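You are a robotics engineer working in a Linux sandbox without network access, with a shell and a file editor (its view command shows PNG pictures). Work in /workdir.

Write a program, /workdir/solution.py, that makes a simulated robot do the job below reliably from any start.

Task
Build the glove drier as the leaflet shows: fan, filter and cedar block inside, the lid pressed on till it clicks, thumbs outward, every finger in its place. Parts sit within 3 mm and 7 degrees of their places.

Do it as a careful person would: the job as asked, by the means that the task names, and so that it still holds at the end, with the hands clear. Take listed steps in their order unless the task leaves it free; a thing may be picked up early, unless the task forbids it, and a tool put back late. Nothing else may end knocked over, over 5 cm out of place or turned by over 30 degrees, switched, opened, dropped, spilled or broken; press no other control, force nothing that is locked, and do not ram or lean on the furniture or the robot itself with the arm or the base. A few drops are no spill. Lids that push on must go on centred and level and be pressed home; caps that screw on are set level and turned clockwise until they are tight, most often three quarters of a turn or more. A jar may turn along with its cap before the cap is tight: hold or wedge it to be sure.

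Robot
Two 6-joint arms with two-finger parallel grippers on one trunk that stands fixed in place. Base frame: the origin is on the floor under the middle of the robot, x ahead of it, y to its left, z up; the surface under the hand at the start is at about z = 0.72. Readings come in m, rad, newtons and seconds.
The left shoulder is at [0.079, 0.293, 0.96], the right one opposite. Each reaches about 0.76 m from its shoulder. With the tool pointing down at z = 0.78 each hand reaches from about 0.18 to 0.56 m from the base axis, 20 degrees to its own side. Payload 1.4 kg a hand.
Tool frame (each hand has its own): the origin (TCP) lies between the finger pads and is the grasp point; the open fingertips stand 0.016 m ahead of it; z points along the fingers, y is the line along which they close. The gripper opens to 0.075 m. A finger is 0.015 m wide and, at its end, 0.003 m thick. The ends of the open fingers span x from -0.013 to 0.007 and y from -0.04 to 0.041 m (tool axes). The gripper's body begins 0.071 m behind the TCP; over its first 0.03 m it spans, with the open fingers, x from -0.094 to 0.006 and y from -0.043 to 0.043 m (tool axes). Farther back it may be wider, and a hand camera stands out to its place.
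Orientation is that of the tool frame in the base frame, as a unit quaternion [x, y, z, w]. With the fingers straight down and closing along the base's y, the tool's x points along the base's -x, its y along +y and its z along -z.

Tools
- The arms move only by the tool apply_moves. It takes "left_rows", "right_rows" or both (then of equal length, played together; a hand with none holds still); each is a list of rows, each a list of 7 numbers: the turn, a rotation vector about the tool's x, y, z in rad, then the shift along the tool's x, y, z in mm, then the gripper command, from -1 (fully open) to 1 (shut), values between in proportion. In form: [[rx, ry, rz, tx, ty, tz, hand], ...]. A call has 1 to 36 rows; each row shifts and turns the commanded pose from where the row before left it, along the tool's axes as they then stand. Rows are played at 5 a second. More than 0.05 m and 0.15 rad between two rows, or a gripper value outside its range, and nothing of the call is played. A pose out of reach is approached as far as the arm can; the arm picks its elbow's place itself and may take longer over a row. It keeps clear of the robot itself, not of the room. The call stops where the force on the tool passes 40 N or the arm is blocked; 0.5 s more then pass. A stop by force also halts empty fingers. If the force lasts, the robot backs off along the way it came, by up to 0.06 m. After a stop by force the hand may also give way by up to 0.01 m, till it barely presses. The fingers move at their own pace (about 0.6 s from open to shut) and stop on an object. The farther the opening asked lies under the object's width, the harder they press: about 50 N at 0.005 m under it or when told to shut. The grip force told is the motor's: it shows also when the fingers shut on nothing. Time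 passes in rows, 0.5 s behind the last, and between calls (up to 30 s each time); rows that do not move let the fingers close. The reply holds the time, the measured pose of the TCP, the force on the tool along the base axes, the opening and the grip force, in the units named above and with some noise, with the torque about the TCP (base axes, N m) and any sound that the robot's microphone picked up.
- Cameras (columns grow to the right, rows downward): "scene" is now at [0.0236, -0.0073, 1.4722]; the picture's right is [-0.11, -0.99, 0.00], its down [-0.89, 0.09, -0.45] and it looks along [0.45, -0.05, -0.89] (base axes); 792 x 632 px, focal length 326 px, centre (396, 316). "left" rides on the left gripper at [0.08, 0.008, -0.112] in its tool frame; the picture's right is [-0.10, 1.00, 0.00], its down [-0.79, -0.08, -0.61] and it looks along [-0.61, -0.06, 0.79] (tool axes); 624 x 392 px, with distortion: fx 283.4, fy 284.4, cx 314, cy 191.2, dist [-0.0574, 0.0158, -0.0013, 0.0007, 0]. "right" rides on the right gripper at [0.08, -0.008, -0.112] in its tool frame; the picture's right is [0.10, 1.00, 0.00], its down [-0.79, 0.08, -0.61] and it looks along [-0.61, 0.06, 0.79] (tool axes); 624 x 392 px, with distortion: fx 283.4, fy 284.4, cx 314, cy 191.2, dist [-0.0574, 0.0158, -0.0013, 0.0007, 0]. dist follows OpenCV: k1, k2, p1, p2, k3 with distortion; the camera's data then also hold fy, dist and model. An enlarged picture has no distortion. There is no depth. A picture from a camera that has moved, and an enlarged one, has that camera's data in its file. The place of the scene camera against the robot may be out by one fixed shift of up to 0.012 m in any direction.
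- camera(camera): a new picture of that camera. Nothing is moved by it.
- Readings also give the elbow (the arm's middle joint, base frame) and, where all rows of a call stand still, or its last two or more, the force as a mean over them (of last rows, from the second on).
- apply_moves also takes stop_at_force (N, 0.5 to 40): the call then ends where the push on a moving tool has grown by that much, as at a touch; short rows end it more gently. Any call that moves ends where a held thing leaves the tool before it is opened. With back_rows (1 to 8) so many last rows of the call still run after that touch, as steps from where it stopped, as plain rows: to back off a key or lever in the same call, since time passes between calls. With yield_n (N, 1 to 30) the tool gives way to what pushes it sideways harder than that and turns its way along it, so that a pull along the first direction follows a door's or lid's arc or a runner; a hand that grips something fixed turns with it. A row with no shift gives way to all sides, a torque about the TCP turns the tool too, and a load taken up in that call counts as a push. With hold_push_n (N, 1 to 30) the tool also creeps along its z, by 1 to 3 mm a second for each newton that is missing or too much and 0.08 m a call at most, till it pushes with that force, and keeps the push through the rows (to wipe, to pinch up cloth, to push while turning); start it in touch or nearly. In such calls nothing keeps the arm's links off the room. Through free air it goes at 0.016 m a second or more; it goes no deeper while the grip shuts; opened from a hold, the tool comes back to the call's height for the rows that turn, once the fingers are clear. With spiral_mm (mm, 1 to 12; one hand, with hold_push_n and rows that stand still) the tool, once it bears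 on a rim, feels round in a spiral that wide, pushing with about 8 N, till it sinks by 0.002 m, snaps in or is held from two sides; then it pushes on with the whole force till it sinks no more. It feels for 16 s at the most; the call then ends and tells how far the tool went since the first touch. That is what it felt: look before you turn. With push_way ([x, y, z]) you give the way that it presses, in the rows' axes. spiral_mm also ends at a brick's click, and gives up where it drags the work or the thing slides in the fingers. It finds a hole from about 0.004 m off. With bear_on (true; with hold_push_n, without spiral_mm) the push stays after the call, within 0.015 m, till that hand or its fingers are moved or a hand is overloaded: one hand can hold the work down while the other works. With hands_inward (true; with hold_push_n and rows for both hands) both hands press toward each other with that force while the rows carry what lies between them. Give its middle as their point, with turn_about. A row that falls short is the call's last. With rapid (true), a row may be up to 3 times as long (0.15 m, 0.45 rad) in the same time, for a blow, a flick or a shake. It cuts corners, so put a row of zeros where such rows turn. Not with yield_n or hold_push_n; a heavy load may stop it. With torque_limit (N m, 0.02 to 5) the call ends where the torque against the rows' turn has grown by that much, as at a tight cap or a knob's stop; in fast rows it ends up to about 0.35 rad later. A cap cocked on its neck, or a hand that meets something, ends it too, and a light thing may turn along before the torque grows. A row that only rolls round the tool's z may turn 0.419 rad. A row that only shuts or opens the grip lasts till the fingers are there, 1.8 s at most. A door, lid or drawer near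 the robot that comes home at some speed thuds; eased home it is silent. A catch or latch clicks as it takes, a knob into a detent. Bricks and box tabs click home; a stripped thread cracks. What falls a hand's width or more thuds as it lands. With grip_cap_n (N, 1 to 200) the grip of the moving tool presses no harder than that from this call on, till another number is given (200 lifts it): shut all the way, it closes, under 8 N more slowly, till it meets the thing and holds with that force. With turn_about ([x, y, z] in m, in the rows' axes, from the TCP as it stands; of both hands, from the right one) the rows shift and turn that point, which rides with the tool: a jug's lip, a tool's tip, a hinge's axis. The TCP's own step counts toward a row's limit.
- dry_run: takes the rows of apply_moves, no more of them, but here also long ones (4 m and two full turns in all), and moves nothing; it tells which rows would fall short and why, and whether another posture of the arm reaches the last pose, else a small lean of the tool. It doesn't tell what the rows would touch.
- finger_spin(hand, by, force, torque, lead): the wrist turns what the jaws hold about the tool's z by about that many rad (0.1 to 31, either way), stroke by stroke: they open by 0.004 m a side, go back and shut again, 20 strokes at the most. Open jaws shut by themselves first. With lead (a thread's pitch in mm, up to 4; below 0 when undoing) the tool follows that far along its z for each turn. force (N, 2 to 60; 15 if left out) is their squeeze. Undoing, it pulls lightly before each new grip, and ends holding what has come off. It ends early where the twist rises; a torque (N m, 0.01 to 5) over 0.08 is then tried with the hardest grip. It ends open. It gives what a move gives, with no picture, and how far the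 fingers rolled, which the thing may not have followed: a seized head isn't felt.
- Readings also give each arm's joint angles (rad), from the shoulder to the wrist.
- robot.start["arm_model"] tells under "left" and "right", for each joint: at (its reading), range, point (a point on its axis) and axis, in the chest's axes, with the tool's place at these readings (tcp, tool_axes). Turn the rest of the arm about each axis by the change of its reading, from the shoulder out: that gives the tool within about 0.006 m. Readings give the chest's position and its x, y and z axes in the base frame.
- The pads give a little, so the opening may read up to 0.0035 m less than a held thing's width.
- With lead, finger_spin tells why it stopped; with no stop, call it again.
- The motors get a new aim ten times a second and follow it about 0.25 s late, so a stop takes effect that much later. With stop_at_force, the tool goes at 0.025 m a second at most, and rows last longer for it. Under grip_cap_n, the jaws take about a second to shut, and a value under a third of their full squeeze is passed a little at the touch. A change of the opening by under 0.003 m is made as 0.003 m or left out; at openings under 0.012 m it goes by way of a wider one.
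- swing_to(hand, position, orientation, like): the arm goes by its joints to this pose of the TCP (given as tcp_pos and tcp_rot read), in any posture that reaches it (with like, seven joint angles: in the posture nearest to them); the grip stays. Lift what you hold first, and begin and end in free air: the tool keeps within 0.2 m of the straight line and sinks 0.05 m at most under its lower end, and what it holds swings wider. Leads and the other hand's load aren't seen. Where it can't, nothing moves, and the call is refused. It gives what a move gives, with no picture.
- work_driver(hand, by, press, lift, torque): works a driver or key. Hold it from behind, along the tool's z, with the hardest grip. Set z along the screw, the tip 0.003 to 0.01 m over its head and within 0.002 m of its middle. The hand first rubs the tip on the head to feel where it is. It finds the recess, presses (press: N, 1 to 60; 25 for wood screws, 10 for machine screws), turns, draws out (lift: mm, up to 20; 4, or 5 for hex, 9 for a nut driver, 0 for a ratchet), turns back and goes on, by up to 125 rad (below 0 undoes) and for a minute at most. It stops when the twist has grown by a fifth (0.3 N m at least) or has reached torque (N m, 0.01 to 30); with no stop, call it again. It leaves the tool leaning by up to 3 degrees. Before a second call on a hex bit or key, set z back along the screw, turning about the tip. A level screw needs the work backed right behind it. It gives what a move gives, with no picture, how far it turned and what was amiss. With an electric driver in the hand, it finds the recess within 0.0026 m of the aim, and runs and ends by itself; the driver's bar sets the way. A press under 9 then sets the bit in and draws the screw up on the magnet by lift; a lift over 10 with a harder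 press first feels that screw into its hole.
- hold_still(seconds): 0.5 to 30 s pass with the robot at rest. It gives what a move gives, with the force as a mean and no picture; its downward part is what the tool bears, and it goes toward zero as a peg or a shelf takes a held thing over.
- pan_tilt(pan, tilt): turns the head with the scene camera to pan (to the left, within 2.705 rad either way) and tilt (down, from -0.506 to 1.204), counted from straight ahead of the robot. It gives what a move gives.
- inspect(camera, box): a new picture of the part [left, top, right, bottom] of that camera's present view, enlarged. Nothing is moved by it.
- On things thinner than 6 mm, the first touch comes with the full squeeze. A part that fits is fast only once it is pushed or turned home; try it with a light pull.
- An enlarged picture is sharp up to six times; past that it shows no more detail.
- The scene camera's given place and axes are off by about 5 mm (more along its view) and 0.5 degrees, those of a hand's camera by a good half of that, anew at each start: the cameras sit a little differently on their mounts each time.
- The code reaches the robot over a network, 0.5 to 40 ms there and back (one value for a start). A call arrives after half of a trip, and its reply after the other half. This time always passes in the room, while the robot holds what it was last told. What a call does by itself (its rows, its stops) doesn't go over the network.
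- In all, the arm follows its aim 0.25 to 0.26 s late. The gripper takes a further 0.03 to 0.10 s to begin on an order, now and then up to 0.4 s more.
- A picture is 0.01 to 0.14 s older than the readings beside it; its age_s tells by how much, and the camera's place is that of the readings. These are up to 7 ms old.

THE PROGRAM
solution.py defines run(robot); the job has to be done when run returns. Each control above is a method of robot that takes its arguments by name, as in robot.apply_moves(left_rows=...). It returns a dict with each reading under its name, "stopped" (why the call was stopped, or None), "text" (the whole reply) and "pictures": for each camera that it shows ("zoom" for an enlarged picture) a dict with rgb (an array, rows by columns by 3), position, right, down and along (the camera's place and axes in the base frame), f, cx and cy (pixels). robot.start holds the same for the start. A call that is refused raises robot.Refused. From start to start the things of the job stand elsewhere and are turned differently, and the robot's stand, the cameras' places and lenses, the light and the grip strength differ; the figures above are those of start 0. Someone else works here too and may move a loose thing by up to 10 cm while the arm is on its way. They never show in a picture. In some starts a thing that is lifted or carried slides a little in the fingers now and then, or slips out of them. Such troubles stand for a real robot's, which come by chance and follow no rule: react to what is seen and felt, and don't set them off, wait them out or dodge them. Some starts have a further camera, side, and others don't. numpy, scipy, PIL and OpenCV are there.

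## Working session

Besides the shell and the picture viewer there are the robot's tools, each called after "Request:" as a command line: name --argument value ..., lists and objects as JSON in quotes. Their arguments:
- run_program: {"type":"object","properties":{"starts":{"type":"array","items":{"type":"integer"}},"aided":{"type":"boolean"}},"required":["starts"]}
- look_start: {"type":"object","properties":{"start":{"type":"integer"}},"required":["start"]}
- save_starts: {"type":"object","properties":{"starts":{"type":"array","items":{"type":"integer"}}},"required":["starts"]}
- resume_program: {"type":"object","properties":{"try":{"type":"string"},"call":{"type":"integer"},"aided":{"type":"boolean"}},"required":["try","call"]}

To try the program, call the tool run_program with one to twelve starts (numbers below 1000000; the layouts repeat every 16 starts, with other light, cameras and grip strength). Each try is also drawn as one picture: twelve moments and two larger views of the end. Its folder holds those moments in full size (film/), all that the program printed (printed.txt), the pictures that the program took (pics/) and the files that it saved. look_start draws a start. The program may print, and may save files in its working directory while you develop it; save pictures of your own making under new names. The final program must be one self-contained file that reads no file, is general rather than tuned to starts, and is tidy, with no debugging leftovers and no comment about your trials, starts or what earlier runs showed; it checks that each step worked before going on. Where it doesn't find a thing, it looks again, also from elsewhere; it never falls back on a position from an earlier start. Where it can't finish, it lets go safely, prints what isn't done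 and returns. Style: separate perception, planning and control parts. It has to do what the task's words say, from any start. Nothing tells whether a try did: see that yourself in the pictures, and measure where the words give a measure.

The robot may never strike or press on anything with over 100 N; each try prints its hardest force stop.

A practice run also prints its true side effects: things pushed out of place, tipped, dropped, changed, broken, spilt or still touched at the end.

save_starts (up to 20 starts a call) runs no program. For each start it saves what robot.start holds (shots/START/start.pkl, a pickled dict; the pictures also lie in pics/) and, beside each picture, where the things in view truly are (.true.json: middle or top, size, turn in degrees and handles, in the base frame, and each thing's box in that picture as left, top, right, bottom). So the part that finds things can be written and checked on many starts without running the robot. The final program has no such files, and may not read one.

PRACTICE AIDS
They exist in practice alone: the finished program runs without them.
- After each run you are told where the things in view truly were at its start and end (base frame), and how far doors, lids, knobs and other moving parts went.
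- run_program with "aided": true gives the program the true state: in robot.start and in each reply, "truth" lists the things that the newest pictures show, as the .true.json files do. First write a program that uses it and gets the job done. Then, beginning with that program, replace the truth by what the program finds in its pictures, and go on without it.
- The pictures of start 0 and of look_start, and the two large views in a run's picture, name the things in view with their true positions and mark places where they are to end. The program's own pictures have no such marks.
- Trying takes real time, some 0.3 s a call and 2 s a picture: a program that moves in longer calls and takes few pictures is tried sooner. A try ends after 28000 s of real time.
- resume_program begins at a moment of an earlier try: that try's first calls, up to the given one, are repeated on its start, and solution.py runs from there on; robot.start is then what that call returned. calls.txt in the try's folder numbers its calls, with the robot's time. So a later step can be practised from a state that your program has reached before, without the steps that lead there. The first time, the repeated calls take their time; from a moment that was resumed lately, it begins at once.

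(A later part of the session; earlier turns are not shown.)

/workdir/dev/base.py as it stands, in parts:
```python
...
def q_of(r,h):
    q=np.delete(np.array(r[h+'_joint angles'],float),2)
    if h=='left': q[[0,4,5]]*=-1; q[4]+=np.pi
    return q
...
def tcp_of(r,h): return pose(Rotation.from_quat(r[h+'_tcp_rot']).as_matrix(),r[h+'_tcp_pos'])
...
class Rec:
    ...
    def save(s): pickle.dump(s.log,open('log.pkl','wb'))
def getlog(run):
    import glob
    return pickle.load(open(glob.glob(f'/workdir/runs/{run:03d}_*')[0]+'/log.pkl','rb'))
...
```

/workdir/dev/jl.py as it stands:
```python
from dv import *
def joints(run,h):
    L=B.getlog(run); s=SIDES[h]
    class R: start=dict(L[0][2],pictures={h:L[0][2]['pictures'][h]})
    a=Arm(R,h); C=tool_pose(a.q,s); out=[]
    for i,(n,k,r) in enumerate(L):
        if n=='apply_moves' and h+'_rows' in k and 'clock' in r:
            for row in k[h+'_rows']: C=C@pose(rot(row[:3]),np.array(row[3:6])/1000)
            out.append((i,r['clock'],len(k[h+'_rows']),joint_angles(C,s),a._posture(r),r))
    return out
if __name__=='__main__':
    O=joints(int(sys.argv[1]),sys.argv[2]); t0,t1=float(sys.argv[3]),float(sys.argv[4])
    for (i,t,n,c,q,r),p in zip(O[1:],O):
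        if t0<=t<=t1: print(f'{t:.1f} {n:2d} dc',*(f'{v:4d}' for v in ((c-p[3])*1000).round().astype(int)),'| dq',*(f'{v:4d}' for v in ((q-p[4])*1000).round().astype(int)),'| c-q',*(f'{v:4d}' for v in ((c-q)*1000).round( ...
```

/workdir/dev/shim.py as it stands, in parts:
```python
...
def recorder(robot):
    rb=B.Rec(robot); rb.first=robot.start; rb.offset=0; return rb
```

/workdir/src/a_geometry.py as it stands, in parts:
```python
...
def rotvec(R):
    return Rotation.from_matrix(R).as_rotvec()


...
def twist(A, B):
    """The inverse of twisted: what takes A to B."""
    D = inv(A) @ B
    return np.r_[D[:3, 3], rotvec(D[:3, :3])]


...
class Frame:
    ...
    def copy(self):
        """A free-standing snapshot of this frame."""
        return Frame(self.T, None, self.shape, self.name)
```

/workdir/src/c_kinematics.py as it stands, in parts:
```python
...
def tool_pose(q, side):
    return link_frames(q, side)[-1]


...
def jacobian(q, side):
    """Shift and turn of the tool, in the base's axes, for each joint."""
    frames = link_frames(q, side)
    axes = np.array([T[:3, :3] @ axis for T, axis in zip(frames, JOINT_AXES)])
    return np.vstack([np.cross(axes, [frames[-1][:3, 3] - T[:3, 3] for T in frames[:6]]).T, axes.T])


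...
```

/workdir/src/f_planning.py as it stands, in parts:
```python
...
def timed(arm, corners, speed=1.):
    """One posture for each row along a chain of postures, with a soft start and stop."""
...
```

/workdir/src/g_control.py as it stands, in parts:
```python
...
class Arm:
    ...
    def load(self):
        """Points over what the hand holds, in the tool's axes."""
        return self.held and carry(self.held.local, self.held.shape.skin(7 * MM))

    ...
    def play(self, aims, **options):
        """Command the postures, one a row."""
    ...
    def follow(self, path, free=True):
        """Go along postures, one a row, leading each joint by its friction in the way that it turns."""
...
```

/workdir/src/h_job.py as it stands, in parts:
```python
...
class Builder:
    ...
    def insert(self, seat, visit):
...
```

```bash
cd /workdir/dev && cat > jw.py <<'E'
from jl import *
def table(run,h):
    O=joints(run,h); K=np.array([78,78,82,11,11,11.]); out=[]
    for (i,t,n,c,q,r) in O:
        w=np.r_[r[h+'_wrist_force'],r[h+'_moment']]; out.append((t,n,c,q,-jacobian(q,SIDES[h]).T@w/K))
    return out
if __name__=='__main__':
    for t,n,c,q,l in table(int(sys.argv[1]),sys.argv[2]):
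        if float(sys.argv[3])<=t<=float(sys.argv[4]): print(f'{t:.1f} {n:2d} q3 {q[2]:.2f} c-q',*(f'{v:4d}' for v in ((c-q)*1000).round().astype(int)),'| tau/K',*(f'{v:4d}' for v in (l*1000).round().astype(int)),'| diff',*(f'{v:4d}' for v in ((l-c+q)*1000).round().astype(int)))
E
python jw.py 11 right 55 104
```

```text
56.0 19 q3 1.80 c-q   -6  -16  -12   11  -13   11 | tau/K   -2   -4   -3   22    7    1 | diff    4   12    9   11   19  -10
60.1 15 q3 2.62 c-q    2   16    7  -12   17   19 | tau/K   -1    7    9   19    0    3 | diff   -3  -10    2   31  -17  -16
61.9  5 q3 2.64 c-q   -2   16    8  -12   14   -6 | tau/K   -6    5    3    0   31   -9 | diff   -4  -10   -4   12   16   -3
63.9  7 q3 2.65 c-q   -1   16   -1   -9   -8   -8 | tau/K   -2    0   -4  -20    9   -1 | diff   -1  -17   -3  -11   17    7
64.6  1 q3 2.65 c-q    1    0   -2  -16    1    1 | tau/K    0   -2   -7  -33    0    6 | diff   -1   -2   -5  -17   -1    4
65.4  1 q3 2.65 c-q    2    0   -2  -11    1    2 | tau/K    0   -3   -5  -22   -1    5 | diff   -1   -3   -3  -11   -3    3
66.8  2 q3 2.65 c-q   -2    0   -2  -11    1    0 | tau/K    0    0    0   -3    3   -1 | diff    1    0    2    8    2   -2
67.5  1 q3 2.65 c-q   -1    0   -2  -11    1    0 | tau/K    3   -3   -5  -24  -14    6 | diff    4   -3   -3  -13  -15    5
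69.8  7 q3 2.62 c-q    2  -23  -12   13    3    8 | tau/K    1   -6   -5  -10   -3    5 | diff   -2   17    7  -23   -6   -3
76.5 28 q3 0.67 c-q    2   20  -12   -2   -6    4 | tau/K    6  -15  -21 -145  -13   20 | diff    4  -35  -10 -143   -7   16
78.2  4 q3 0.69 c-q   -4  -48   24  -24   11  -14 | tau/K   -1    6   18  149   10  -22 | diff    3   54   -6  174   -1   -8
79.1  1 q3 0.69 c-q    0  -32   -3   -7   17    2 | tau/K   -1    6   15  118    7  -16 | diff   -1   39   19  125  -10  -17
79.9  1 q3 0.69 c-q    0   30   -4   19   16    2 | tau/K   -3    3   -4  -46    6    3 | diff   -3  -27    1  -65  -10    1
80.6  1 q3 0.69 c-q    0   17    7    5   -1    1 | tau/K    7    0   -7  -73  -14    8 | diff    7  -17  -14  -78  -13    7
81.6  1 q3 0.68 c-q    3  -40    6  -13    1    3 | tau/K   -7   -1   11  114   17  -17 | diff  -10   38    5  127   16  -20
82.4  1 q3 0.68 c-q    1  -34   -3    2    1    2 | tau/K    7   -4    3   52  -13   -4 | diff    6   29    6   49  -14   -5
83.2  1 q3 0.68 c-q    1   -5    0   11    2    2 | tau/K   -2    0    4   40    3   -4 | diff   -3    5    4   28    1   -6
84.3  1 q3 0.69 c-q   -1   -3   -3   14  -11  -11 | tau/K   -5    4    5   33   11   -8 | diff   -4    6    8   19   22    3
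85.0  1 q3 0.69 c-q    1   -2   -2    8  -11   -8 | tau/K   -2  -12  -12  -59    4    0 | diff   -3  -10  -10  -67   15    8
85.8  1 q3 0.69 c-q    0   -6   -5   -6  -12    2 | tau/K   -4    1    7   61    9   -6 | diff   -3    7   12   66   20   -9
86.9  3 q3 0.70 c-q    0   44  -10    8    1    1 | tau/K    3   21    3  -68   -5   11 | diff    2  -23   12  -75   -6   10
88.5  3 q3 0.72 c-q    2  -32  -17    8    1    2 | tau/K   -1  -18  -12  -36    5    3 | diff   -3   14    5  -44    4    1
89.3  1 q3 0.72 c-q    0  -41    3   -2    1    2 | tau/K    0  -13   -6   -3   -2    1 | diff    0   28   -9   -1   -2   -1
90.1  1 q3 0.70 c-q    1  -40   18  -10    1    2 | tau/K   -9    4   17  146   24  -27 | diff  -10   44   -1  156   23  -29
90.8  1 q3 0.73 c-q    0   33  -28   26    3    2 | tau/K    7  -13  -20 -138  -14   20 | diff    7  -47    8 -163  -17   18
91.7  1 q3 0.73 c-q    2  -40   -2  -14    0    2 | tau/K   -2   -7   -1   18    4   -2 | diff   -4   33    1   32    4   -4
92.4  1 q3 0.73 c-q    2  -40   -1  -14    2    2 | tau/K   -1  -15   -9  -20    2    1 | diff   -3   26   -8   -6    1   -1
93.4  1 q3 0.74 c-q    1  -29  -12    7    1    2 | tau/K    1   -5    2   41   -1   -6 | diff    0   24   14   34   -2   -8
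94.1  1 q3 0.74 c-q   -6   -4   -1    1  -15    2 | tau/K    1   -1    2   22   -7   -6 | diff    7    4    3   21    8   -7
95.2  1 q3 0.74 c-q    0   19    3   -3   16    0 | tau/K    6  -14  -20 -129  -11   22 | diff    5  -34  -23 -126  -27   22
96.1  1 q3 0.72 c-q    0  -44   13   -7   13    4 | tau/K   -2  -14   -6   -1    9   -1 | diff   -2   30  -19    6   -5   -5
97.0  1 q3 0.72 c-q    0  -36   -1   13   14    1 | tau/K    8   -5    1   33   -8   -3 | diff    8   31    2   20  -22   -4
97.7  1 q3 0.74 c-q    1   -7  -13    4    3    3 | tau/K   -5   11   16  106   16  -15 | diff   -6   19   29  102   13  -18
98.5  1 q3 0.74 c-q    0  -35   -2  -16    0    2 | tau/K    3   -3    6   71   -7  -10 | diff    3   32    8   88   -7  -12
99.5  1 q3 0.73 c-q    1  -39    8  -17    1    2 | tau/K   -6    2   12   98   18  -17 | diff   -7   41    4  115   17  -19
100.7  3 q3 0.73 c-q    1   37   -1    8    3    2 | tau/K   -2   23    6  -43   -1    6 | diff   -2  -14    7  -51   -4    4
102.2  3 q3 0.73 c-q    1  -39    0   -3   -1    2 | tau/K   -2   -5    3   43    9   -5 | diff   -3   35    3   46   10   -8
103.0  1 q3 0.73 c-q    1  -41    0   15  -10    1 | tau/K    3    3   10   84   -9   -8 | diff    2   43    9   70    2  -10
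103.7  1 q3 0.72 c-q    0  -41   12   -1    1    2 | tau/K    3  -10   -7  -21   -5    5 | diff    3   31  -19  -20   -6    3
```

```bash
cd /workdir && cp solution.py dev/sol_insert.py && cat > solution.py <<'E'
import sys; sys.path.insert(0,'/workdir/dev')
from shim import *
def run(robot):
    rb=recorder(robot); b=Builder(rb); arm=b.arms[0]; b.arms[1].follow(timed(b.arms[1],[b.arms[1].q,b.arms[1].rest]))
    L=[]
    def series(tag,aims,rows=1):
        out=[]
        for a in aims:
            arm.play(np.array([a]*rows)); out.append((arm.aim.copy(),arm.q.copy(),arm.reply['left_wrist_force'],arm.reply['left_moment']))
        L.append((tag,out))
    for q0 in ([-.3,.9,.7,1.2,1.5,0.],[-.3,.5,1.4,1.1,1.5,0.]):
        q0=np.array(q0); arm.follow(timed(arm,[arm.q,q0])); E=np.eye(6)
        series('same',[arm.aim]*8); q=arm.q
        series('slack',[q]*8); series('slack10',[q]*3,10); q=arm.q
        series('j2+',[q+E[1]*.015]*6); series('j2-',[q-E[1]*.015]*6)
        for j,st in ((2,.003),(1,.004),(3,.002),(4,.002),(0,.002)):
            q=arm.q; series(f'step{j+1}',[q+E[j]*st*k for k in list(range(1,17))+list(range(15,-13,-1))])
    pickle.dump(L,open('fr.pkl','wb')); rb.save()
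E
```

```text
(no output)
```

Request:
run_program --starts '[0]'

```text
start 0: the program ran to its end; ended at 397 s after 505 calls; force stops 0; side effects: none; picture: runs/012_start0/film.png
truly, at the start (base frame, m): glove drier base middle [0.47, 0.0, 0.752], turned -90.0 degrees; fan wheel middle [0.417, 0.377, 0.741], turned 118.0 degrees; air filter middle [0.407, -0.45, 0.743], turned -176.0 degrees; cedar block middle [0.262, -0.438, 0.741], turned -174.0 degrees; wrist tube middle [0.248, 0.256, 0.758], turned 47.0 degrees; drier palm middle [0.303, 0.202, 0.768], turned 180.0 degrees; little finger tube middle [0.615, 0.081, 0.745], turned -97.0 degrees; medium finger tube middle [0.33, 0.286, 0.761], turned 118.0 degrees; long finger tube middle [0.525, 0.195, 0.766], turned -90.0 degrees; medium finger tube middle [0.589, -0.013, 0.752], turned 60.0 degrees; thumb tube middle [0.302, 0.339, 0.753], turned 152.0 degrees; wrist tube middle [0.254, -0.376, 0.758], turned 45.0 degrees; drier palm middle [0.392, -0.288, 0.768], turned 68.0 degrees; little finger tube middle [0.422, -0.165, 0.754], turned 26.0 degrees; medium finger tube middle [0.575, 0.128, 0.761], turned -97.0 degrees; long finger tube middle [0.525, -0.395, 0.766], turned -90.0 degrees
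truly, at the end (base frame, m): glove drier base middle [0.47, 0.0, 0.752], turned -90.0 degrees; fan wheel middle [0.417, 0.377, 0.741], turned 118.0 degrees; air filter middle [0.407, -0.45, 0.743], turned -176.0 degrees; cedar block middle [0.262, -0.438, 0.741], turned -174.0 degrees; wrist tube middle [0.248, 0.256, 0.758], turned 47.0 degrees; drier palm middle [0.303, 0.202, 0.768], turned 180.0 degrees; little finger tube middle [0.615, 0.081, 0.745], turned -97.0 degrees; medium finger tube middle [0.33, 0.286, 0.761], turned 118.0 degrees; long finger tube middle [0.525, 0.195, 0.766], turned -90.0 degrees; medium finger tube middle [0.589, -0.013, 0.752], turned 60.0 degrees; thumb tube middle [0.302, 0.339, 0.753], turned 152.0 degrees; wrist tube middle [0.254, -0.376, 0.758], turned 45.0 degrees; drier palm middle [0.392, -0.288, 0.768], turned 68.0 degrees; little finger tube middle [0.422, -0.165, 0.754], turned 26.0 degrees; medium finger tube middle [0.575, 0.128, 0.761], turned -97.0 degrees; long finger tube middle [0.525, -0.395, 0.766], turned -90.0 degrees
```

```bash
cd /workdir/dev && cat > /tmp/f.py <<'E'
import sys; sys.path.insert(0,'/workdir/dev')
from dv import *
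L=pickle.load(open('/workdir/runs/012_start0/fr.pkl','rb'))
for tag,out in L:
    A=np.array([o[0] for o in out]); Q=np.array([o[1] for o in out]); F=np.array([o[2] for o in out])
    if tag=='same': print('=== q',Q[0].round(2),(A[0]-Q[0]).round(3))
    for j in range(6):
        d=(Q[:,j]-Q[0,j])*1000
        if np.ptp(d)>2.5 or tag==f'step{j+1}': print(f'{tag:7s} q{j+1}',''.join(f'{v:3.0f}' for v in d))
    if not tag.startswith('step'): print(f'{tag:7s} Fx',' '.join(f'{v:4.1f}' for v in F[:,0]),' Fy',' '.join(f'{v:4.1f}' for v in F[:,1]))
E
python /tmp/f.py
```

```text
=== q [-0.3   0.91  0.71  1.19  1.5  -0.  ] [ 0.005  0.028 -0.021 -0.001 -0.012  0.012]
same    Fx -5.6 -4.8 -5.4 -4.3 -4.8 -3.9 -5.2 -4.3  Fy  0.4  1.5  0.8  1.3  0.6  1.1  0.9  1.1
slack   Fx  2.3  3.6  2.7  3.3  2.8  2.8  2.2  2.5  Fy -1.0 -1.5 -1.1 -1.1 -0.5 -0.8 -1.0 -1.7
slack10 Fx  2.8  2.1  1.4  Fy -1.3 -1.6 -0.6
j2+     Fx -2.5 -3.7 -3.5 -3.7 -4.4 -4.4  Fy  0.6  0.7  1.0  1.7  2.0  0.8
j2-     Fx  0.2 -0.1 -0.1  0.3 -0.1 -0.3  Fy -0.4  0.4 -0.5  0.5  0.2 -0.1
step3   q1   0 -1 -1 -1 -1 -0 -0 -0  1  1  1  1  2  1  1  1  1  1  1  1  1  1  1  1  0  0  0 -0 -0  1  0 -1 -1  1  0  0 -1 -1 -0 -0 -0 -0 -1 -2
step3   q3   0  2  2 13 13 13 13 13 12 12 19 19 28 28 28 32 34 28 26 27 20 20 15 16 16 17 16  2  1 -1 -1  0-13-17-18-18-19-19-42-42-16-16-29-29
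step3   q4   0 -0 -0 -1 -1 -1 -1 -1  0 -0 -1 -1 -0 -0 -0  0  1  1  1  2  3  3  3  3  3  2  3  3  2  2  2  2  2  1  2  2  1  1  3  3 -2 -2 -3 -3
step2   q1   0  0  0 -0  1  1  0 -1 -1 -1 -1 -1 -1 -1  0 -0  0  0  0 -0 -0 -0 -0 -1 -1 -1 -1 -0  0  0  1  1  0  0  0  0  0 -0  0  0 -1 -0 -0  1
step2   q2   0  1  0  1  0  1  9 10 10 20 20 26 30 30 31 31 41 41 41 41 40 40 40 40 40 40 39 39 39 37 37 36 30 29 25 24 21  9 -6 -8 -8-11-20-20
step2   q3   0 -1-10-11-10-10-10-10 -7 -8 -8 -8 -9  7  6  7-12-12-14-14 -3 -3 -5 -5-12-13-13-10 -9 -9-21-24-23-23-23-23-23-23  2  4-10-10 -3-28
step2   q4   0  0 -0  0 -0 -0  0 -0 -0  0  0 -0 -0 -3 -3 -3 -1  0  1  1  1  1  2  2  1  2  2  2  2  2  5  6  5  5  6  6  5  6 -0 -4 -2  1  0  4
step4   q1   0  0 -1 -1 -2 -2 -1 -2 -1 -1 -1 -2 -1 -1 -1 -2 -2 -2 -2 -3 -3 -3 -2 -2 -2 -2 -2 -2 -2 -2 -2 -2 -2 -2 -2 -2 -2 -2 -3 -3 -2 -2 -2 -2
step4   q3   0  0 11 11 11  8  8  7  8  8  7  7  9  8 19 23 13 11 11 11 10  4  2  7  7  8  7 -2 -3 -3 -3 -2 -3-18-15-14-13-14-13-13-13-12-12-15
step4   q4   0 -0 -0 -0 -0  1  1  1  6  8  8  8 13 13 14 14 16 18 18 18 18 17 17 15 15 15 15 15 12 10 11 11 10 11  9  9  2  1  1  1 -5 -7 -7 -8
step5   q1   0  0 -0  1  1  1 -0  1  1  1  1  0 -0  2 -0 -0  1  0  1  1  3  3  1  1  0  1  2  1  1 -0 -0  0  0  0  2 -1 -0 -0  0  1  1 -1  0  0
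step5   q3   0  0  1 -0  5  5  5  6  4  4  1  1  1 -7 -8 -8 -9  1  3  3  3  3  1  0  0 -5 -6 -6 -6 -7 -7 -7 -6 -6 -3 -2 -2 -3 -3 -3 -3 -2 -2 -2
step5   q4   0  0 -0  0 -0 -0 -0 -1 -1 -1 -0 -0 -1 -0  1  1  1  1  0  0  0  0  0  0  0  1  0  1  1  0  1  0  1  1  1  0  0  1  1  2  1  1  1  1
step5   q5   0 -0  0  2  2  2  2 11 11 11 11 11 11 22 23 23 23 22 22 22 22 22 21 21 20 20 20 19 19 11  9  9  9  9  9 -2 -2 -2 -2 -2 -2-12-13-13
step1   q1   0  0  2  2  3  3  3  6  9 11 12 14 15 17 19 21 21 21 20 19 18 17 16 15 15 15 13 12  9  8  7  4  3  2  0 -4 -7 -7 -9-11-13-15-19-20
step1   q3   0  0  0  0  0  0  0  0  0 -0  0  0  0 -0 -0 -0 -7 -7 -7 -7 -9-12-12-12 -9 -9 -7 -9 -9 -9 -9 -9 -8 -9 -8 -9 -8 -9 -9-14-14-14-14-12
step1   q4   0  0 -0 -0  0  1  0  0  0 -0  0  0 -0  0 -0 -0 -0 -0 -0 -0 -0 -0  0  1  1  1  0  1  1  1  1  1  1  1  1  1  1  1  1  2  3  3  3  3
=== q [-0.3   0.5   1.41  1.09  1.5   0.  ] [ 0.007 -0.024  0.002 -0.002  0.005  0.009]
same    Fx  1.9  2.4  1.6  1.1  1.7  1.7  1.3  1.5  Fy -0.1 -1.1 -1.6 -0.4 -0.8 -0.3 -1.2 -0.3
slack   Fx -0.3 -0.2 -0.2 -0.1  0.4  0.1 -0.4 -0.3  Fy  0.1 -0.5 -0.3  0.2  0.2  0.4  0.6  0.0
slack10 Fx -0.4 -0.1 -0.1  Fy  1.0  0.2 -0.4
j2+     Fx -0.7 -1.4 -0.7 -0.7 -2.0 -1.8  Fy  0.3  0.7  0.7  1.0  0.7  1.6
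j2-     Fx  0.4 -0.9 -0.3 -0.2 -0.6 -0.4  Fy  0.8  0.1 -0.3  0.9  1.0  0.7
step3   q1   0 -1  0  0  0  0  0  0 -0  0  0  0  0  0 -0  1  1  0  2  1  2  3  2  2  2  3  2  2  2  1 -1 -0  2  1  2  2  2 -1  2  1  1  0  0  1
step3   q3   0 -0 -0  3  7  9 15 15 18 23 23 25 27 28 37 42 42 42 42 41 41 41 36 35 31 29 25 20 16 10 10 10  9  4  1  0 -6-10-10-19-20-20-24-28
step3   q5   0  0  0  0  0  0  0  0  1  0  0  0  0  0  0  0  0  0  2  2  2  2  2  2  2  2  2  2  2  2 -0 -0  2  2  2  2  2  0  2  2  2  2  2  2
step2   q1   0  0  0  1  0  1  1  1  1  1  1  1  1  1  1  1 -0  0 -1 -1 -0  1  1  1  2  3  1  1  1  1  0  1  0  1  0  1  0  0  1  1  1  0  1  0
step2   q2   0  0  1  1  1  9 10 12 12 16 17 29 32 36 41 49 49 49 49 48 49 48 48 48 48 48 47 47 39 39 35 30 26 23 22 15  8  5  5 -0 -3-13-13-20
step2   q3   0  0 -0  0  0  0  0  0  2  1  2  2  2  2  2  2  2  2  2  2  1  1  1  1  0  0  1  1  0  0  0 -0 -0 -0 -1 -1 -1 -1 -1 -1 -2 -1 -2 -1
step4   q2   0  0  0  0  0 -0  0  0  0  0 -1  0  1  1  0  0  0  0  0  0  0  0  0  0  0  0  0  0  0  1  1  1  1  1  1  0  0  1  1  1  2  2  2  1
step4   q3   0  0 -0 -0 -0 -0 -0 -1 -1 -1 -0 -0 -1 -1 -1 -1 -1 -1 -1 -1 -1 -1 -1 -1 -1 -1 -1 -1 -2 -3 -3 -3 -3 -3 -3 -3 -3 -5 -5 -5 -5 -5 -5 -4
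step4   q4   0  1  1  1  1  1 10 11 10 11 10 16 19 19 21 21 21 22 22 22 22 22 22 22 22 22 21 21 22 22 16 15 15 15 15  7  7  7 -0 -3 -2 -2 -3-13
step5   q1   0  1  1  0 -0 -0  0  0  0  0 -1 -0  2  2  1 -0  1  1  1  1  1 -1 -0 -0  1 -1 -1 -1 -1  0  1 -1 -1 -0 -0 -1 -1 -1  1  1  1 -1 -0 -0
step5   q3   0 -0 -0 -0 -0 -0 -0 -1 -2 -2 -2 -3 -2 -2 -2 -2 -2 -3 -3 -3 -3 -3 -2 -3 -2 -3 -3 -3 -3 -3 -3 -3 -3 -4 -4 -4 -4 -4 -4 -4 -4 -4 -3 -3
step5   q5   0  2  2  2  2  2 10 11 11 11 10 11 21 21 21 21 21 21 21 21 21 19 19 19 19 17 17 17 17 18 18 11 11 11 11  3  2  2  2  2  2 -8 -9 -9
step1   q1   0  1  2  4  5  5  6  6  8 11 13 15 16 17 22 22 22 22 21 20 18 18 17 17 17 15 14 13  9  8  7  3  2 -2 -3 -4 -6-11-13-15-16-18-20-21
step1   q3   0 -0 -1 -1 -1 -1 -1 -1 -2 -2 -2 -2 -2 -2 -2 -2 -2 -2 -2 -2 -2 -2 -2 -2 -2 -2 -2 -2 -2 -2 -3 -4 -3 -4 -4 -4 -4 -3 -4 -4 -4 -3 -3 -3
```

```bash
cd /workdir/dev && cat > /tmp/f.py <<'E'
import sys; sys.path.insert(0,'/workdir/dev')
from dv import *
L=pickle.load(open('/workdir/runs/009_start0/fr.pkl','rb'))
Q=[]
for l in L:
    tag,h,t,c,q,C,T=l[:7]
    J=jacobian(q,SIDES[h]); Tq=tool_pose(q,SIDES[h]); w=np.r_[[6.]*3,[.6]*3]
    m=np.r_[T[:3,3]-Tq[:3,3],rotvec(T[:3,:3]@Tq[:3,:3].T)]; Jw=J*w[:,None]
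    Q.append((tag,c,q+np.linalg.solve(Jw.T@Jw+np.eye(6),Jw.T@(m*w))))
sw=[i for i,x in enumerate(Q) if x[0]=='swing']
for s in sw[1:3]:
    S=Q[s+2:s+24][7:]; c=np.array([x[1] for x in S]); q=np.array([x[2] for x in S]); f=(c-q).mean(0)
    C=tool_pose(c,1); T=tool_pose(q+f,1)
    for A,Bb,A0 in zip(C,T,np.r_[C[:1],C[:-1]]):
        e=twist(A,Bb)*1000
        print('cmd',(A[:3,3]*1000).round(1),Rotation.from_matrix(A[:3,:3]).as_quat().round(4),'step',(twist(A0,A)*1000).round(1),'err tool',e.round(1))
    print()
E
python /tmp/f.py
```

```text
cmd [410.6 160.5 931. ] [ 0.1948  0.9454 -0.0573  0.2549] step [0. 0. 0. 0. 0. 0.] err tool [ 3.3 -0.5  2.2  0.8 12.5 -1.6]
cmd [409.3 161.8 928.7] [ 0.1953  0.9465 -0.0573  0.2505] step [2.6 0.7 1.1 1.8 8.9 0.1] err tool [ 0.7 -0.1  1.1 -2.3  4.4 -0.1]
cmd [408.1 163.1 926.5] [ 0.1958  0.9475 -0.0572  0.2462] step [2.6 0.7 1.1 1.8 8.9 0.1] err tool [ 0.9 -0.5  0.7  2.4  2.2 -2. ]
cmd [406.8 164.4 924.2] [ 0.1964  0.9485 -0.0573  0.2418] step [2.6 0.7 1.1 1.9 8.8 0.1] err tool [ 0.4 -0.3 -0.2 -0.3 -0.1 -1. ]
cmd [405.4 165.7 922. ] [ 0.1969  0.9495 -0.0573  0.2374] step [2.6 0.7 1.1 1.9 8.8 0. ] err tool [-1.6 -1.  -1.1 -2.  -7.5  0.3]
cmd [404.1 167.  919.8] [ 0.1973  0.9505 -0.0574  0.233 ] step [ 2.6  0.7  1.1  2.   8.8 -0. ] err tool [-1.5 -0.1 -0.8 -0.8 -7.1 -0.7]
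cmd [402.8 168.3 917.6] [ 0.1978  0.9515 -0.0575  0.2286] step [ 2.6  0.7  1.1  2.   8.8 -0.1] err tool [-0.5 -0.3 -0.6 -1.  -3.  -0.7]
cmd [401.4 169.6 915.4] [ 0.1982  0.9524 -0.0576  0.2243] step [ 2.6  0.7  1.1  2.1  8.8 -0.1] err tool [-0.3 -0.2  0.  -0.3 -0.3 -1.6]
cmd [400.  170.9 913.3] [ 0.1987  0.9533 -0.0578  0.2199] step [ 2.6  0.7  1.1  2.1  8.8 -0.1] err tool [-1.5 -0.1 -0.8 -2.4 -5.6  2.4]
cmd [398.6 172.1 911.1] [ 0.1991  0.9542 -0.0579  0.2155] step [ 2.6  0.6  1.1  2.2  8.7 -0.2] err tool [-1.1 -0.1 -0.1 -2.4 -1.1  2.6]
cmd [397.2 173.4 909. ] [ 0.1994  0.9551 -0.0582  0.2111] step [ 2.5  0.6  1.1  2.2  8.7 -0.2] err tool [-1.   0.9 -0.2  1.9  0.6 -0.3]
cmd [395.7 174.7 906.9] [ 0.1998  0.956  -0.0584  0.2067] step [ 2.5  0.6  1.1  2.3  8.7 -0.2] err tool [0.7 0.1 0.1 1.6 2.2 1.1]
cmd [394.2 175.9 904.9] [ 0.2002  0.9568 -0.0587  0.2023] step [ 2.5  0.6  1.1  2.3  8.7 -0.3] err tool [ 0.3  1.2 -0.4  3.3 -1.9 -1.2]
cmd [392.8 177.2 902.8] [ 0.2005  0.9577 -0.059   0.1979] step [ 2.5  0.6  1.1  2.4  8.7 -0.3] err tool [ 0.1  0.3 -0.4  2.1 -1.8  0.9]
cmd [391.3 178.4 900.8] [ 0.2008  0.9585 -0.0593  0.1935] step [ 2.5  0.6  1.1  2.4  8.6 -0.4] err tool [1.3 0.6 0.4 0.2 6.1 1.6]

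cmd [312.8 303.1 849.2] [ 0.0008  0.9979 -0.0104  0.0642] step [0. 0. 0. 0. 0. 0.] err tool [ 2.  -0.4  1.3 -0.3  5.1 -0.6]
cmd [310.6 303.5 847.9] [ 0.0008  0.9981 -0.0119  0.0598] step [ 2.3  0.4  1.   2.9  8.9 -0.2] err tool [1.3 0.1 1.1 1.5 4.3 1.6]
cmd [308.4 303.8 846.7] [ 0.0008  0.9984 -0.0133  0.0554] step [ 2.3  0.3  1.   2.9  8.8 -0.2] err tool [-0.5 -0.3  0.   2.2 -2.6  1.2]
cmd [306.2 304.1 845.5] [ 0.0008  0.9986 -0.0148  0.051 ] step [ 2.3  0.3  0.9  3.   8.8 -0.3] err tool [ 0.4 -0.7  0.5 -0.5  2.7  1. ]
cmd [304.  304.4 844.3] [ 0.0008  0.9988 -0.0163  0.0466] step [ 2.3  0.3  0.9  3.   8.8 -0.3] err tool [-0.2  0.1 -0.1  0.8 -1.6 -3.7]
cmd [301.8 304.7 843.1] [ 0.0008  0.9989 -0.0178  0.0422] step [ 2.3  0.3  0.9  3.1  8.8 -0.3] err tool [-0.4  0.2 -0.2  1.8 -5.1 -0.8]
cmd [299.6 304.9 842. ] [ 0.0008  0.9991 -0.0194  0.0378] step [ 2.3  0.3  0.9  3.1  8.8 -0.4] err tool [ 0.  -0.2  0.1  2.4  0.3  1.2]
cmd [297.4 305.2 840.9] [ 0.0007  0.9992 -0.021   0.0335] step [ 2.3  0.3  0.9  3.2  8.7 -0.4] err tool [-0.3  0.7 -0.6  2.6 -2.7 -2.8]
cmd [295.1 305.4 839.8] [ 0.0007  0.9993 -0.0226  0.0291] step [ 2.3  0.3  0.9  3.2  8.7 -0.4] err tool [-0.1  0.3  0.4  1.1  3.9 -1.7]
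cmd [292.9 305.6 838.7] [ 0.0006  0.9994 -0.0243  0.0248] step [ 2.3  0.3  0.9  3.3  8.7 -0.4] err tool [-0.7 -0.2 -0.2  0.5 -0.1  1.5]
cmd [290.7 305.9 837.7] [ 0.0005  0.9995 -0.0259  0.0204] step [ 2.3  0.3  0.9  3.3  8.7 -0.5] err tool [-1.   0.1 -0.3 -0.2 -2.4 -0.4]
cmd [288.5 306.1 836.6] [ 0.0004  0.9995 -0.0276  0.0161] step [ 2.3  0.2  0.9  3.4  8.6 -0.5] err tool [-0.6  0.2 -0.7 -1.3  0.4  2.8]
cmd [286.2 306.2 835.6] [ 0.0003  0.9995 -0.0293  0.0118] step [ 2.3  0.2  0.9  3.4  8.6 -0.5] err tool [-0.8  0.5 -1.  -3.5 -2.3 -0.6]
cmd [284.  306.4 834.7] [ 0.0002  0.9995 -0.0311  0.0075] step [ 2.3  0.2  0.9  3.5  8.6 -0.5] err tool [ 1.1 -0.2  0.2 -3.6  1.3  2.6]
cmd [281.7 306.6 833.7] [ 0.      0.9995 -0.0329  0.0032] step [ 2.3  0.2  0.9  3.5  8.6 -0.6] err tool [ 0.  -0.1 -0.3 -4.  -0.9 -1. ]
```

```bash
cd /workdir/dev && cat > /tmp/f.py <<'E'
import sys; sys.path.insert(0,'/workdir/dev')
from dv import *
L=pickle.load(open('/workdir/runs/012_start0/fr.pkl','rb')); G=B.getlog(12)
n=sum(len(o) for t,o in L[11:]); 
idx=len(G)-5*44
for i in list(range(idx+14,idx+44))+list(range(idx+44*3+2,idx+44*3+18)):
    nme,k,r=G[i]; print(np.array(k['left_rows'][0][:6]).round(4),r['left_joint angles'],r['left_tcp_pos'],r['left_wrist_force'],r['left_moment'])
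E
python /tmp/f.py
```

```text
[ 0.      0.003   0.0002  0.8985 -0.0412  0.6008] [0.304, 0.496, 0.0, 1.449, 1.093, 1.639, -0.002] [0.4232, 0.198, 0.9157] [2.1, -0.8, 0.7] [0.03, 0.0, -0.02]
[ 0.      0.003   0.0002  0.8985 -0.0412  0.6008] [0.304, 0.496, 0.0, 1.454, 1.093, 1.639, -0.002] [0.4218, 0.1987, 0.9141] [0.2, -0.4, -0.6] [0.03, 0.02, -0.03]
[-0.     -0.003  -0.0002 -0.8967  0.0414 -0.6035] [0.304, 0.496, 0.0, 1.454, 1.093, 1.639, -0.002] [0.4218, 0.1989, 0.9141] [-0.2, -0.7, -0.8] [-0.03, -0.01, -0.02]
[-0.     -0.003  -0.0002 -0.8967  0.0414 -0.6035] [0.304, 0.496, 0.0, 1.454, 1.093, 1.639, -0.002] [0.4217, 0.1985, 0.9141] [-1.8, 0.2, -0.7] [-0.02, -0.03, 0.0]
[-0.     -0.003  -0.0002 -0.8967  0.0414 -0.6035] [0.302, 0.496, 0.0, 1.454, 1.093, 1.637, -0.002] [0.4219, 0.1989, 0.9141] [-0.8, 0.3, 0.0] [0.03, 0.01, 0.0]
[-0.     -0.003  -0.0002 -0.8967  0.0414 -0.6035] [0.304, 0.496, 0.0, 1.452, 1.093, 1.637, -0.002] [0.4219, 0.1987, 0.9141] [-2.6, 0.4, -1.4] [0.01, -0.03, -0.01]
[-0.     -0.003  -0.0002 -0.8967  0.0414 -0.6035] [0.302, 0.496, 0.0, 1.452, 1.093, 1.637, -0.002] [0.422, 0.1987, 0.9143] [-0.9, 0.0, 1.0] [0.03, 0.03, -0.04]
[-0.     -0.003  -0.0002 -0.8967  0.0414 -0.6035] [0.302, 0.496, 0.0, 1.452, 1.093, 1.637, -0.002] [0.4222, 0.1991, 0.9143] [-1.7, 0.2, -0.5] [-0.02, 0.0, 0.01]
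[-0.     -0.003  -0.0002 -0.8967  0.0414 -0.6035] [0.302, 0.496, 0.0, 1.447, 1.093, 1.637, -0.002] [0.4236, 0.1984, 0.9157] [-2.6, 0.8, -0.7] [0.02, -0.03, 0.03]
[-0.     -0.003  -0.0002 -0.8967  0.0414 -0.6035] [0.302, 0.496, 0.0, 1.447, 1.093, 1.637, -0.002] [0.4236, 0.1983, 0.9158] [-2.6, 0.7, -1.8] [0.02, -0.02, 0.0]
[-0.     -0.003  -0.0002 -0.8967  0.0414 -0.6035] [0.302, 0.496, 0.0, 1.442, 1.093, 1.637, -0.002] [0.4248, 0.1979, 0.917] [-2.2, 0.7, -1.1] [0.02, -0.01, 0.03]
[-0.     -0.003  -0.0002 -0.8967  0.0414 -0.6035] [0.302, 0.496, 0.0, 1.44, 1.093, 1.637, -0.002] [0.4251, 0.1981, 0.9173] [-3.0, 0.7, -1.1] [0.01, -0.02, 0.01]
[-0.     -0.003  -0.0002 -0.8967  0.0414 -0.6035] [0.302, 0.496, 0.0, 1.436, 1.093, 1.637, -0.002] [0.4263, 0.1974, 0.9183] [-1.9, 1.3, -0.8] [-0.01, -0.01, 0.02]
[-0.     -0.003  -0.0002 -0.8967  0.0414 -0.6035] [0.302, 0.496, 0.0, 1.431, 1.093, 1.637, -0.002] [0.4275, 0.197, 0.9192] [-3.0, 0.4, -1.8] [0.01, -0.02, 0.0]
[-0.     -0.003  -0.0002 -0.8967  0.0414 -0.6035] [0.302, 0.496, 0.0, 1.428, 1.093, 1.637, -0.002] [0.4286, 0.1967, 0.9203] [-2.6, 0.2, -0.3] [0.0, -0.01, -0.03]
[-0.     -0.003  -0.0002 -0.8967  0.0414 -0.6035] [0.302, 0.496, 0.0, 1.421, 1.093, 1.637, -0.002] [0.4299, 0.1961, 0.9217] [-3.7, 0.4, -1.1] [0.0, 0.0, -0.01]
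[-0.     -0.003  -0.0002 -0.8967  0.0414 -0.6035] [0.305, 0.496, 0.0, 1.421, 1.093, 1.639, 0.0] [0.43, 0.1955, 0.9219] [-1.8, 0.2, 0.0] [0.03, 0.0, 0.05]
[-0.     -0.003  -0.0002 -0.8967  0.0414 -0.6035] [0.305, 0.496, 0.0, 1.421, 1.093, 1.639, 0.0] [0.4302, 0.1957, 0.9219] [-2.4, 0.5, -1.3] [-0.03, -0.01, -0.03]
[-0.     -0.003  -0.0002 -0.8967  0.0414 -0.6035] [0.302, 0.496, 0.0, 1.421, 1.093, 1.637, -0.002] [0.4303, 0.1961, 0.9221] [-1.4, 0.7, -0.7] [0.01, 0.03, 0.03]
[-0.     -0.003  -0.0002 -0.8967  0.0414 -0.6035] [0.304, 0.496, 0.0, 1.415, 1.093, 1.637, -0.002] [0.4316, 0.1955, 0.923] [-2.6, 1.3, -0.2] [0.01, 0.02, 0.03]
[-0.     -0.003  -0.0002 -0.8967  0.0414 -0.6035] [0.302, 0.496, 0.0, 1.412, 1.093, 1.637, 0.0] [0.4325, 0.1955, 0.9242] [-2.3, 0.3, -1.7] [0.01, -0.01, -0.02]
[-0.     -0.003  -0.0002 -0.8967  0.0414 -0.6035] [0.302, 0.496, 0.0, 1.412, 1.093, 1.637, 0.0] [0.4326, 0.1954, 0.9243] [-2.2, 0.4, -1.1] [0.01, -0.04, -0.03]
[-0.     -0.003  -0.0002 -0.8967  0.0414 -0.6035] [0.302, 0.496, 0.0, 1.405, 1.093, 1.637, 0.0] [0.4341, 0.1949, 0.9255] [-2.9, 0.6, -1.4] [0.03, -0.04, 0.0]
[-0.     -0.003  -0.0002 -0.8967  0.0414 -0.6035] [0.305, 0.496, 0.0, 1.401, 1.093, 1.639, 0.0] [0.4352, 0.1939, 0.9266] [-1.7, 0.2, -0.8] [0.01, 0.01, 0.01]
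[-0.     -0.003  -0.0002 -0.8967  0.0414 -0.6035] [0.302, 0.496, 0.0, 1.401, 1.093, 1.637, 0.0] [0.4354, 0.1944, 0.9266] [-1.6, 0.3, -1.2] [0.0, -0.02, -0.03]
[-0.     -0.003  -0.0002 -0.8967  0.0414 -0.6035] [0.304, 0.496, 0.0, 1.393, 1.093, 1.637, -0.002] [0.4376, 0.1937, 0.9285] [-2.2, 1.1, -1.4] [-0.01, -0.06, 0.0]
[-0.     -0.003  -0.0002 -0.8967  0.0414 -0.6035] [0.304, 0.496, 0.0, 1.391, 1.093, 1.637, 0.0] [0.4379, 0.1935, 0.9289] [-2.8, 1.3, -0.5] [0.03, -0.02, 0.02]
[-0.     -0.003  -0.0002 -0.8967  0.0414 -0.6035] [0.304, 0.496, 0.0, 1.391, 1.093, 1.637, 0.0] [0.4377, 0.1933, 0.9292] [-3.2, 1.7, -0.5] [0.02, -0.02, -0.01]
[-0.     -0.003  -0.0002 -0.8967  0.0414 -0.6035] [0.304, 0.496, 0.0, 1.388, 1.093, 1.637, 0.0] [0.4387, 0.193, 0.9298] [-3.5, 2.0, -1.4] [0.0, -0.04, 0.01]
[-0.     -0.003  -0.0002 -0.8967  0.0414 -0.6035] [0.304, 0.496, 0.0, 1.384, 1.093, 1.637, 0.0] [0.4396, 0.1928, 0.9309] [-1.4, 0.4, -1.0] [0.03, 0.0, 0.01]
[ 0.002  -0.      0.     -0.     -0.3326 -0.0003] [0.307, 0.478, 0.0, 1.377, 1.08, 1.635, 0.0] [0.4439, 0.1892, 0.9396] [-1.5, 1.2, -0.1] [0.04, -0.03, -0.02]
[ 0.002  -0.      0.     -0.     -0.3326 -0.0003] [0.309, 0.478, 0.0, 1.377, 1.08, 1.635, 0.0] [0.444, 0.1892, 0.9396] [-1.4, 0.0, 0.3] [0.03, 0.0, 0.01]
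[ 0.002  -0.      0.     -0.     -0.3326 -0.0003] [0.309, 0.478, 0.0, 1.377, 1.08, 1.635, 0.0] [0.4439, 0.189, 0.9399] [-1.1, 0.4, 0.1] [0.05, 0.01, -0.05]
[ 0.002  -0.      0.     -0.     -0.3326 -0.0003] [0.309, 0.478, 0.0, 1.377, 1.08, 1.635, 0.002] [0.4439, 0.1888, 0.9399] [-0.1, 1.9, -0.8] [0.05, 0.0, -0.07]
[ 0.002  -0.     -0.     -0.     -0.3326 -0.0003] [0.307, 0.478, 0.0, 1.377, 1.08, 1.627, 0.0] [0.4437, 0.1877, 0.9396] [-1.7, 0.7, -1.2] [0.04, -0.04, -0.01]
[ 0.002  -0.      0.     -0.     -0.3326 -0.0003] [0.307, 0.478, 0.0, 1.377, 1.082, 1.627, 0.0] [0.4437, 0.1875, 0.9397] [-2.1, 0.1, -1.0] [0.01, -0.01, -0.01]
[ 0.002  -0.     -0.     -0.     -0.3326 -0.0003] [0.307, 0.478, 0.0, 1.375, 1.082, 1.627, 0.0] [0.4437, 0.1875, 0.9397] [-2.2, 1.0, -1.1] [0.0, -0.06, -0.04]
[ 0.002  -0.      0.     -0.     -0.3326 -0.0003] [0.307, 0.478, 0.0, 1.375, 1.082, 1.627, 0.0] [0.4437, 0.1875, 0.9397] [-2.0, 1.7, -1.0] [0.01, -0.07, -0.02]
[ 0.002  -0.     -0.     -0.     -0.3326 -0.0003] [0.309, 0.478, 0.0, 1.375, 1.082, 1.627, 0.002] [0.4437, 0.1873, 0.9398] [-2.8, 1.5, -1.7] [0.03, -0.06, 0.01]
[ 0.002  -0.      0.     -0.     -0.3326 -0.0003] [0.309, 0.478, 0.0, 1.375, 1.082, 1.627, 0.002] [0.4438, 0.1873, 0.9398] [-2.6, 1.3, -1.4] [0.01, -0.08, 0.01]
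[ 0.002  -0.      0.     -0.     -0.3326 -0.0003] [0.307, 0.478, 0.0, 1.375, 1.082, 1.616, 0.0] [0.4434, 0.1868, 0.9395] [-1.5, 0.1, -1.0] [0.02, -0.03, -0.01]
[ 0.002  -0.     -0.     -0.     -0.3326 -0.0003] [0.307, 0.478, 0.0, 1.375, 1.082, 1.616, 0.0] [0.4434, 0.1867, 0.9395] [-2.4, 0.6, -1.1] [0.04, -0.05, 0.02]
[ 0.002  -0.      0.     -0.     -0.3326 -0.0003] [0.307, 0.478, 0.0, 1.375, 1.082, 1.616, 0.0] [0.4432, 0.1861, 0.9397] [-1.8, 0.5, -1.4] [0.02, -0.05, -0.02]
[ 0.002  -0.     -0.     -0.     -0.3326 -0.0003] [0.309, 0.478, 0.0, 1.375, 1.082, 1.616, 0.002] [0.4432, 0.1858, 0.9397] [-1.8, -0.5, -1.8] [0.01, 0.0, -0.04]
[-0.002   0.      0.      0.      0.3326 -0.0003] [0.307, 0.478, 0.0, 1.375, 1.082, 1.616, 0.0] [0.4433, 0.1861, 0.9398] [-2.4, 0.2, -0.7] [-0.02, 0.0, 0.01]
[-0.002   0.     -0.      0.      0.3326 -0.0003] [0.307, 0.478, 0.0, 1.374, 1.082, 1.616, 0.0] [0.4433, 0.1861, 0.9398] [-2.2, 1.1, -0.6] [0.01, -0.05, -0.02]
```

```bash
cd /workdir/dev && cat > /tmp/f.py <<'E'
import sys; sys.path.insert(0,'/workdir/dev')
from dv import *
G=B.getlog(12)
idx=len(G)-10*44-31-2
for i in list(range(idx+32,idx+46))+list(range(len(G)-88+4,len(G)-88+18)):
    nme,k,r=G[i]; T=B.tcp_of(r,'left'); q=B.q_of(r,'left')
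    print(np.array(k['left_rows'][0][:3]).round(3),q.round(3),r['left_tcp_pos'],r['left_tcp_rot'],r['left_elbow'],'fk-tcp',(twist(T,tool_pose(q,1))*1000).round(1))
E
python /tmp/f.py
```

```text
[ 0.    -0.003 -0.   ] [-0.302  0.906  0.719  1.19   1.503 -0.002] [0.551, 0.1589, 0.9283] [0.141, 0.976, 0.008, 0.165] [0.277, 0.2319, 1.123] fk-tcp [-0.2 -0.1  0.2 -1.2 -1.2  2. ]
[ 0.    -0.003 -0.   ] [-0.302  0.906  0.705  1.19   1.503 -0.002] [0.5535, 0.1581, 0.9321] [0.141, 0.975, 0.007, 0.172] [0.277, 0.2319, 1.123] fk-tcp [-0.3 -0.1  0.1 -1.1 -0.9  1.2]
[ 0.    -0.003 -0.   ] [-0.3    0.906  0.702  1.19   1.505 -0.002] [0.5545, 0.1585, 0.9332] [0.141, 0.975, 0.007, 0.174] [0.278, 0.2331, 1.123] fk-tcp [ 0.1 -0.1  0.2  0.8  0.1 -0.9]
[ 0.    -0.003 -0.   ] [-0.3    0.906  0.7    1.19   1.505 -0.002] [0.5545, 0.1582, 0.9334] [0.141, 0.975, 0.007, 0.174] [0.2782, 0.2319, 1.1233] fk-tcp [-0.3  0.2 -0.   0.8 -1.9 -1. ]
[ 0.    -0.003 -0.   ] [-0.3    0.906  0.7    1.19   1.503 -0.002] [0.5546, 0.1583, 0.9333] [0.141, 0.975, 0.007, 0.175] [0.278, 0.2329, 1.123] fk-tcp [-0.3  0.5 -0.1 -0.9  0.1 -1. ]
[ 0.    -0.003 -0.   ] [-0.302  0.906  0.7    1.19   1.503 -0.002] [0.5547, 0.1577, 0.9336] [0.141, 0.975, 0.007, 0.175] [0.277, 0.2318, 1.1229] fk-tcp [ 0.  -0.   0.  -0.2 -0.1  0.9]
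[ 0.    -0.003 -0.   ] [-0.302  0.906  0.7    1.19   1.503 -0.002] [0.5548, 0.158, 0.9335] [0.141, 0.975, 0.007, 0.175] [0.277, 0.2318, 1.1229] fk-tcp [ 0.  -0.3 -0.1 -0.2 -0.1  0.9]
[ 0.    -0.003 -0.   ] [-0.302  0.906  0.677  1.192  1.503 -0.002] [0.5584, 0.1569, 0.9401] [0.14, 0.973, 0.005, 0.185] [0.2779, 0.2322, 1.1232] fk-tcp [-0.  -0.4 -0.  -0.9 -0.3  1.7]
[ 0.    -0.003 -0.   ] [-0.302  0.906  0.677  1.192  1.505 -0.002] [0.5583, 0.1567, 0.9401] [0.14, 0.973, 0.005, 0.185] [0.277, 0.2319, 1.1231] fk-tcp [-0.  -0.5 -0.   1.1 -0.3  1.7]
[ 0.    -0.003 -0.   ] [-0.302  0.906  0.703  1.187  1.505 -0.002] [0.5551, 0.1578, 0.9327] [0.141, 0.975, 0.007, 0.175] [0.277, 0.2319, 1.1231] fk-tcp [ 0.2 -0.6 -0.2  1.8 -0.1  0.9]
[ 0.    -0.003 -0.   ] [-0.302  0.906  0.703  1.187  1.505 -0.002] [0.5551, 0.1578, 0.9327] [0.141, 0.975, 0.007, 0.175] [0.277, 0.2319, 1.1231] fk-tcp [ 0.2 -0.6 -0.2  1.8 -0.1  0.9]
[ 0.    -0.003 -0.   ] [-0.302  0.906  0.689  1.185  1.505 -0.002] [0.5573, 0.1569, 0.937] [0.14, 0.973, 0.005, 0.182] [0.277, 0.2319, 1.1231] fk-tcp [-0.5 -0.4  0.2  0.3 -1.1  2. ]
[ 0.    -0.003 -0.   ] [-0.302  0.906  0.689  1.185  1.503 -0.002] [0.5573, 0.1565, 0.9372] [0.141, 0.973, 0.005, 0.182] [0.277, 0.2319, 1.1231] fk-tcp [-0.3  0.3  0.4 -2.1 -1.1  0.1]
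[0.001 0.015 0.003] [-0.302  0.906  0.705  1.183  1.503 -0.002] [0.5553, 0.1571, 0.9328] [0.142, 0.974, 0.006, 0.176] [0.277, 0.2319, 1.1231] fk-tcp [ 0.2  0.3  0.4 -2.2  0.5 -1.1]
[ 0.002 -0.     0.   ] [-0.309  0.478  1.377  1.08   1.507 -0.   ] [0.4439, 0.189, 0.9399] [0.149, 0.983, 0.016, 0.106] [0.1951, 0.257, 1.1941] fk-tcp [-0.  -0.4  0.5  0.5 -1.6  1.4]
[ 0.002 -0.     0.   ] [-0.309  0.478  1.377  1.08   1.507 -0.002] [0.4439, 0.1888, 0.9399] [0.149, 0.983, 0.016, 0.106] [0.1951, 0.257, 1.1941] fk-tcp [ 0.  -0.3  0.5  0.5 -1.6 -0.6]
[ 0.002 -0.    -0.   ] [-0.307  0.478  1.377  1.08   1.515 -0.   ] [0.4437, 0.1877, 0.9396] [0.149, 0.983, 0.012, 0.106] [0.1951, 0.257, 1.1941] fk-tcp [ 0.1  0.4  0.3  0.3 -0.3  0.3]
[ 0.002 -0.     0.   ] [-0.307  0.478  1.377  1.082  1.515 -0.   ] [0.4437, 0.1875, 0.9397] [0.149, 0.983, 0.012, 0.106] [0.1951, 0.257, 1.1941] fk-tcp [0.7 0.6 0.3 0.3 1.7 0.4]
[ 0.002 -0.    -0.   ] [-0.307  0.478  1.375  1.082  1.515 -0.   ] [0.4437, 0.1875, 0.9397] [0.149, 0.983, 0.012, 0.106] [0.1951, 0.257, 1.1941] fk-tcp [ 0.1  0.6 -0.1  0.3 -0.3  0.3]
[ 0.002 -0.     0.   ] [-0.307  0.478  1.375  1.082  1.515 -0.   ] [0.4437, 0.1875, 0.9397] [0.149, 0.983, 0.012, 0.106] [0.1951, 0.257, 1.1941] fk-tcp [ 0.1  0.6 -0.1  0.3 -0.3  0.3]
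[ 0.002 -0.    -0.   ] [-0.309  0.478  1.375  1.082  1.515 -0.002] [0.4437, 0.1873, 0.9398] [0.149, 0.983, 0.012, 0.106] [0.1951, 0.257, 1.1941] fk-tcp [ 0.2 -0.1 -0.1  0.7 -0.4  0.2]
[ 0.002 -0.     0.   ] [-0.309  0.478  1.375  1.082  1.515 -0.002] [0.4438, 0.1873, 0.9398] [0.149, 0.983, 0.011, 0.105] [0.1951, 0.257, 1.1941] fk-tcp [ 0.2 -0.1 -0.1 -1.6 -2.1  0.4]
[ 0.002 -0.     0.   ] [-0.307  0.478  1.375  1.082  1.526 -0.   ] [0.4434, 0.1868, 0.9395] [0.149, 0.983, 0.006, 0.106] [0.1951, 0.257, 1.1941] fk-tcp [-0.  -0.4 -0.3 -0.5  1.5  1.5]
[ 0.002 -0.    -0.   ] [-0.307  0.478  1.375  1.082  1.526 -0.   ] [0.4434, 0.1867, 0.9395] [0.149, 0.983, 0.006, 0.106] [0.1951, 0.257, 1.1941] fk-tcp [ 0.  -0.3 -0.3 -0.5  1.5  1.5]
[ 0.002 -0.     0.   ] [-0.307  0.478  1.375  1.082  1.526 -0.   ] [0.4432, 0.1861, 0.9397] [0.15, 0.983, 0.007, 0.106] [0.1951, 0.257, 1.1941] fk-tcp [ 0.   0.3 -0.1  1.2  1.2 -0.6]
[ 0.002 -0.    -0.   ] [-0.309  0.478  1.375  1.082  1.526 -0.002] [0.4432, 0.1858, 0.9397] [0.15, 0.983, 0.007, 0.106] [0.1951, 0.257, 1.1941] fk-tcp [ 0.1 -0.3 -0.1  1.6  1.1 -0.7]
[-0.002  0.     0.   ] [-0.307  0.478  1.375  1.082  1.526 -0.   ] [0.4433, 0.1861, 0.9398] [0.15, 0.983, 0.007, 0.106] [0.1951, 0.257, 1.1941] fk-tcp [ 0.2  0.3  0.   1.2  1.2 -0.6]
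[-0.002  0.    -0.   ] [-0.307  0.478  1.374  1.082  1.526 -0.   ] [0.4433, 0.1861, 0.9398] [0.15, 0.983, 0.007, 0.106] [0.1951, 0.257, 1.1941] fk-tcp [-0.1  0.3 -0.2  1.2  0.2 -0.7]
```

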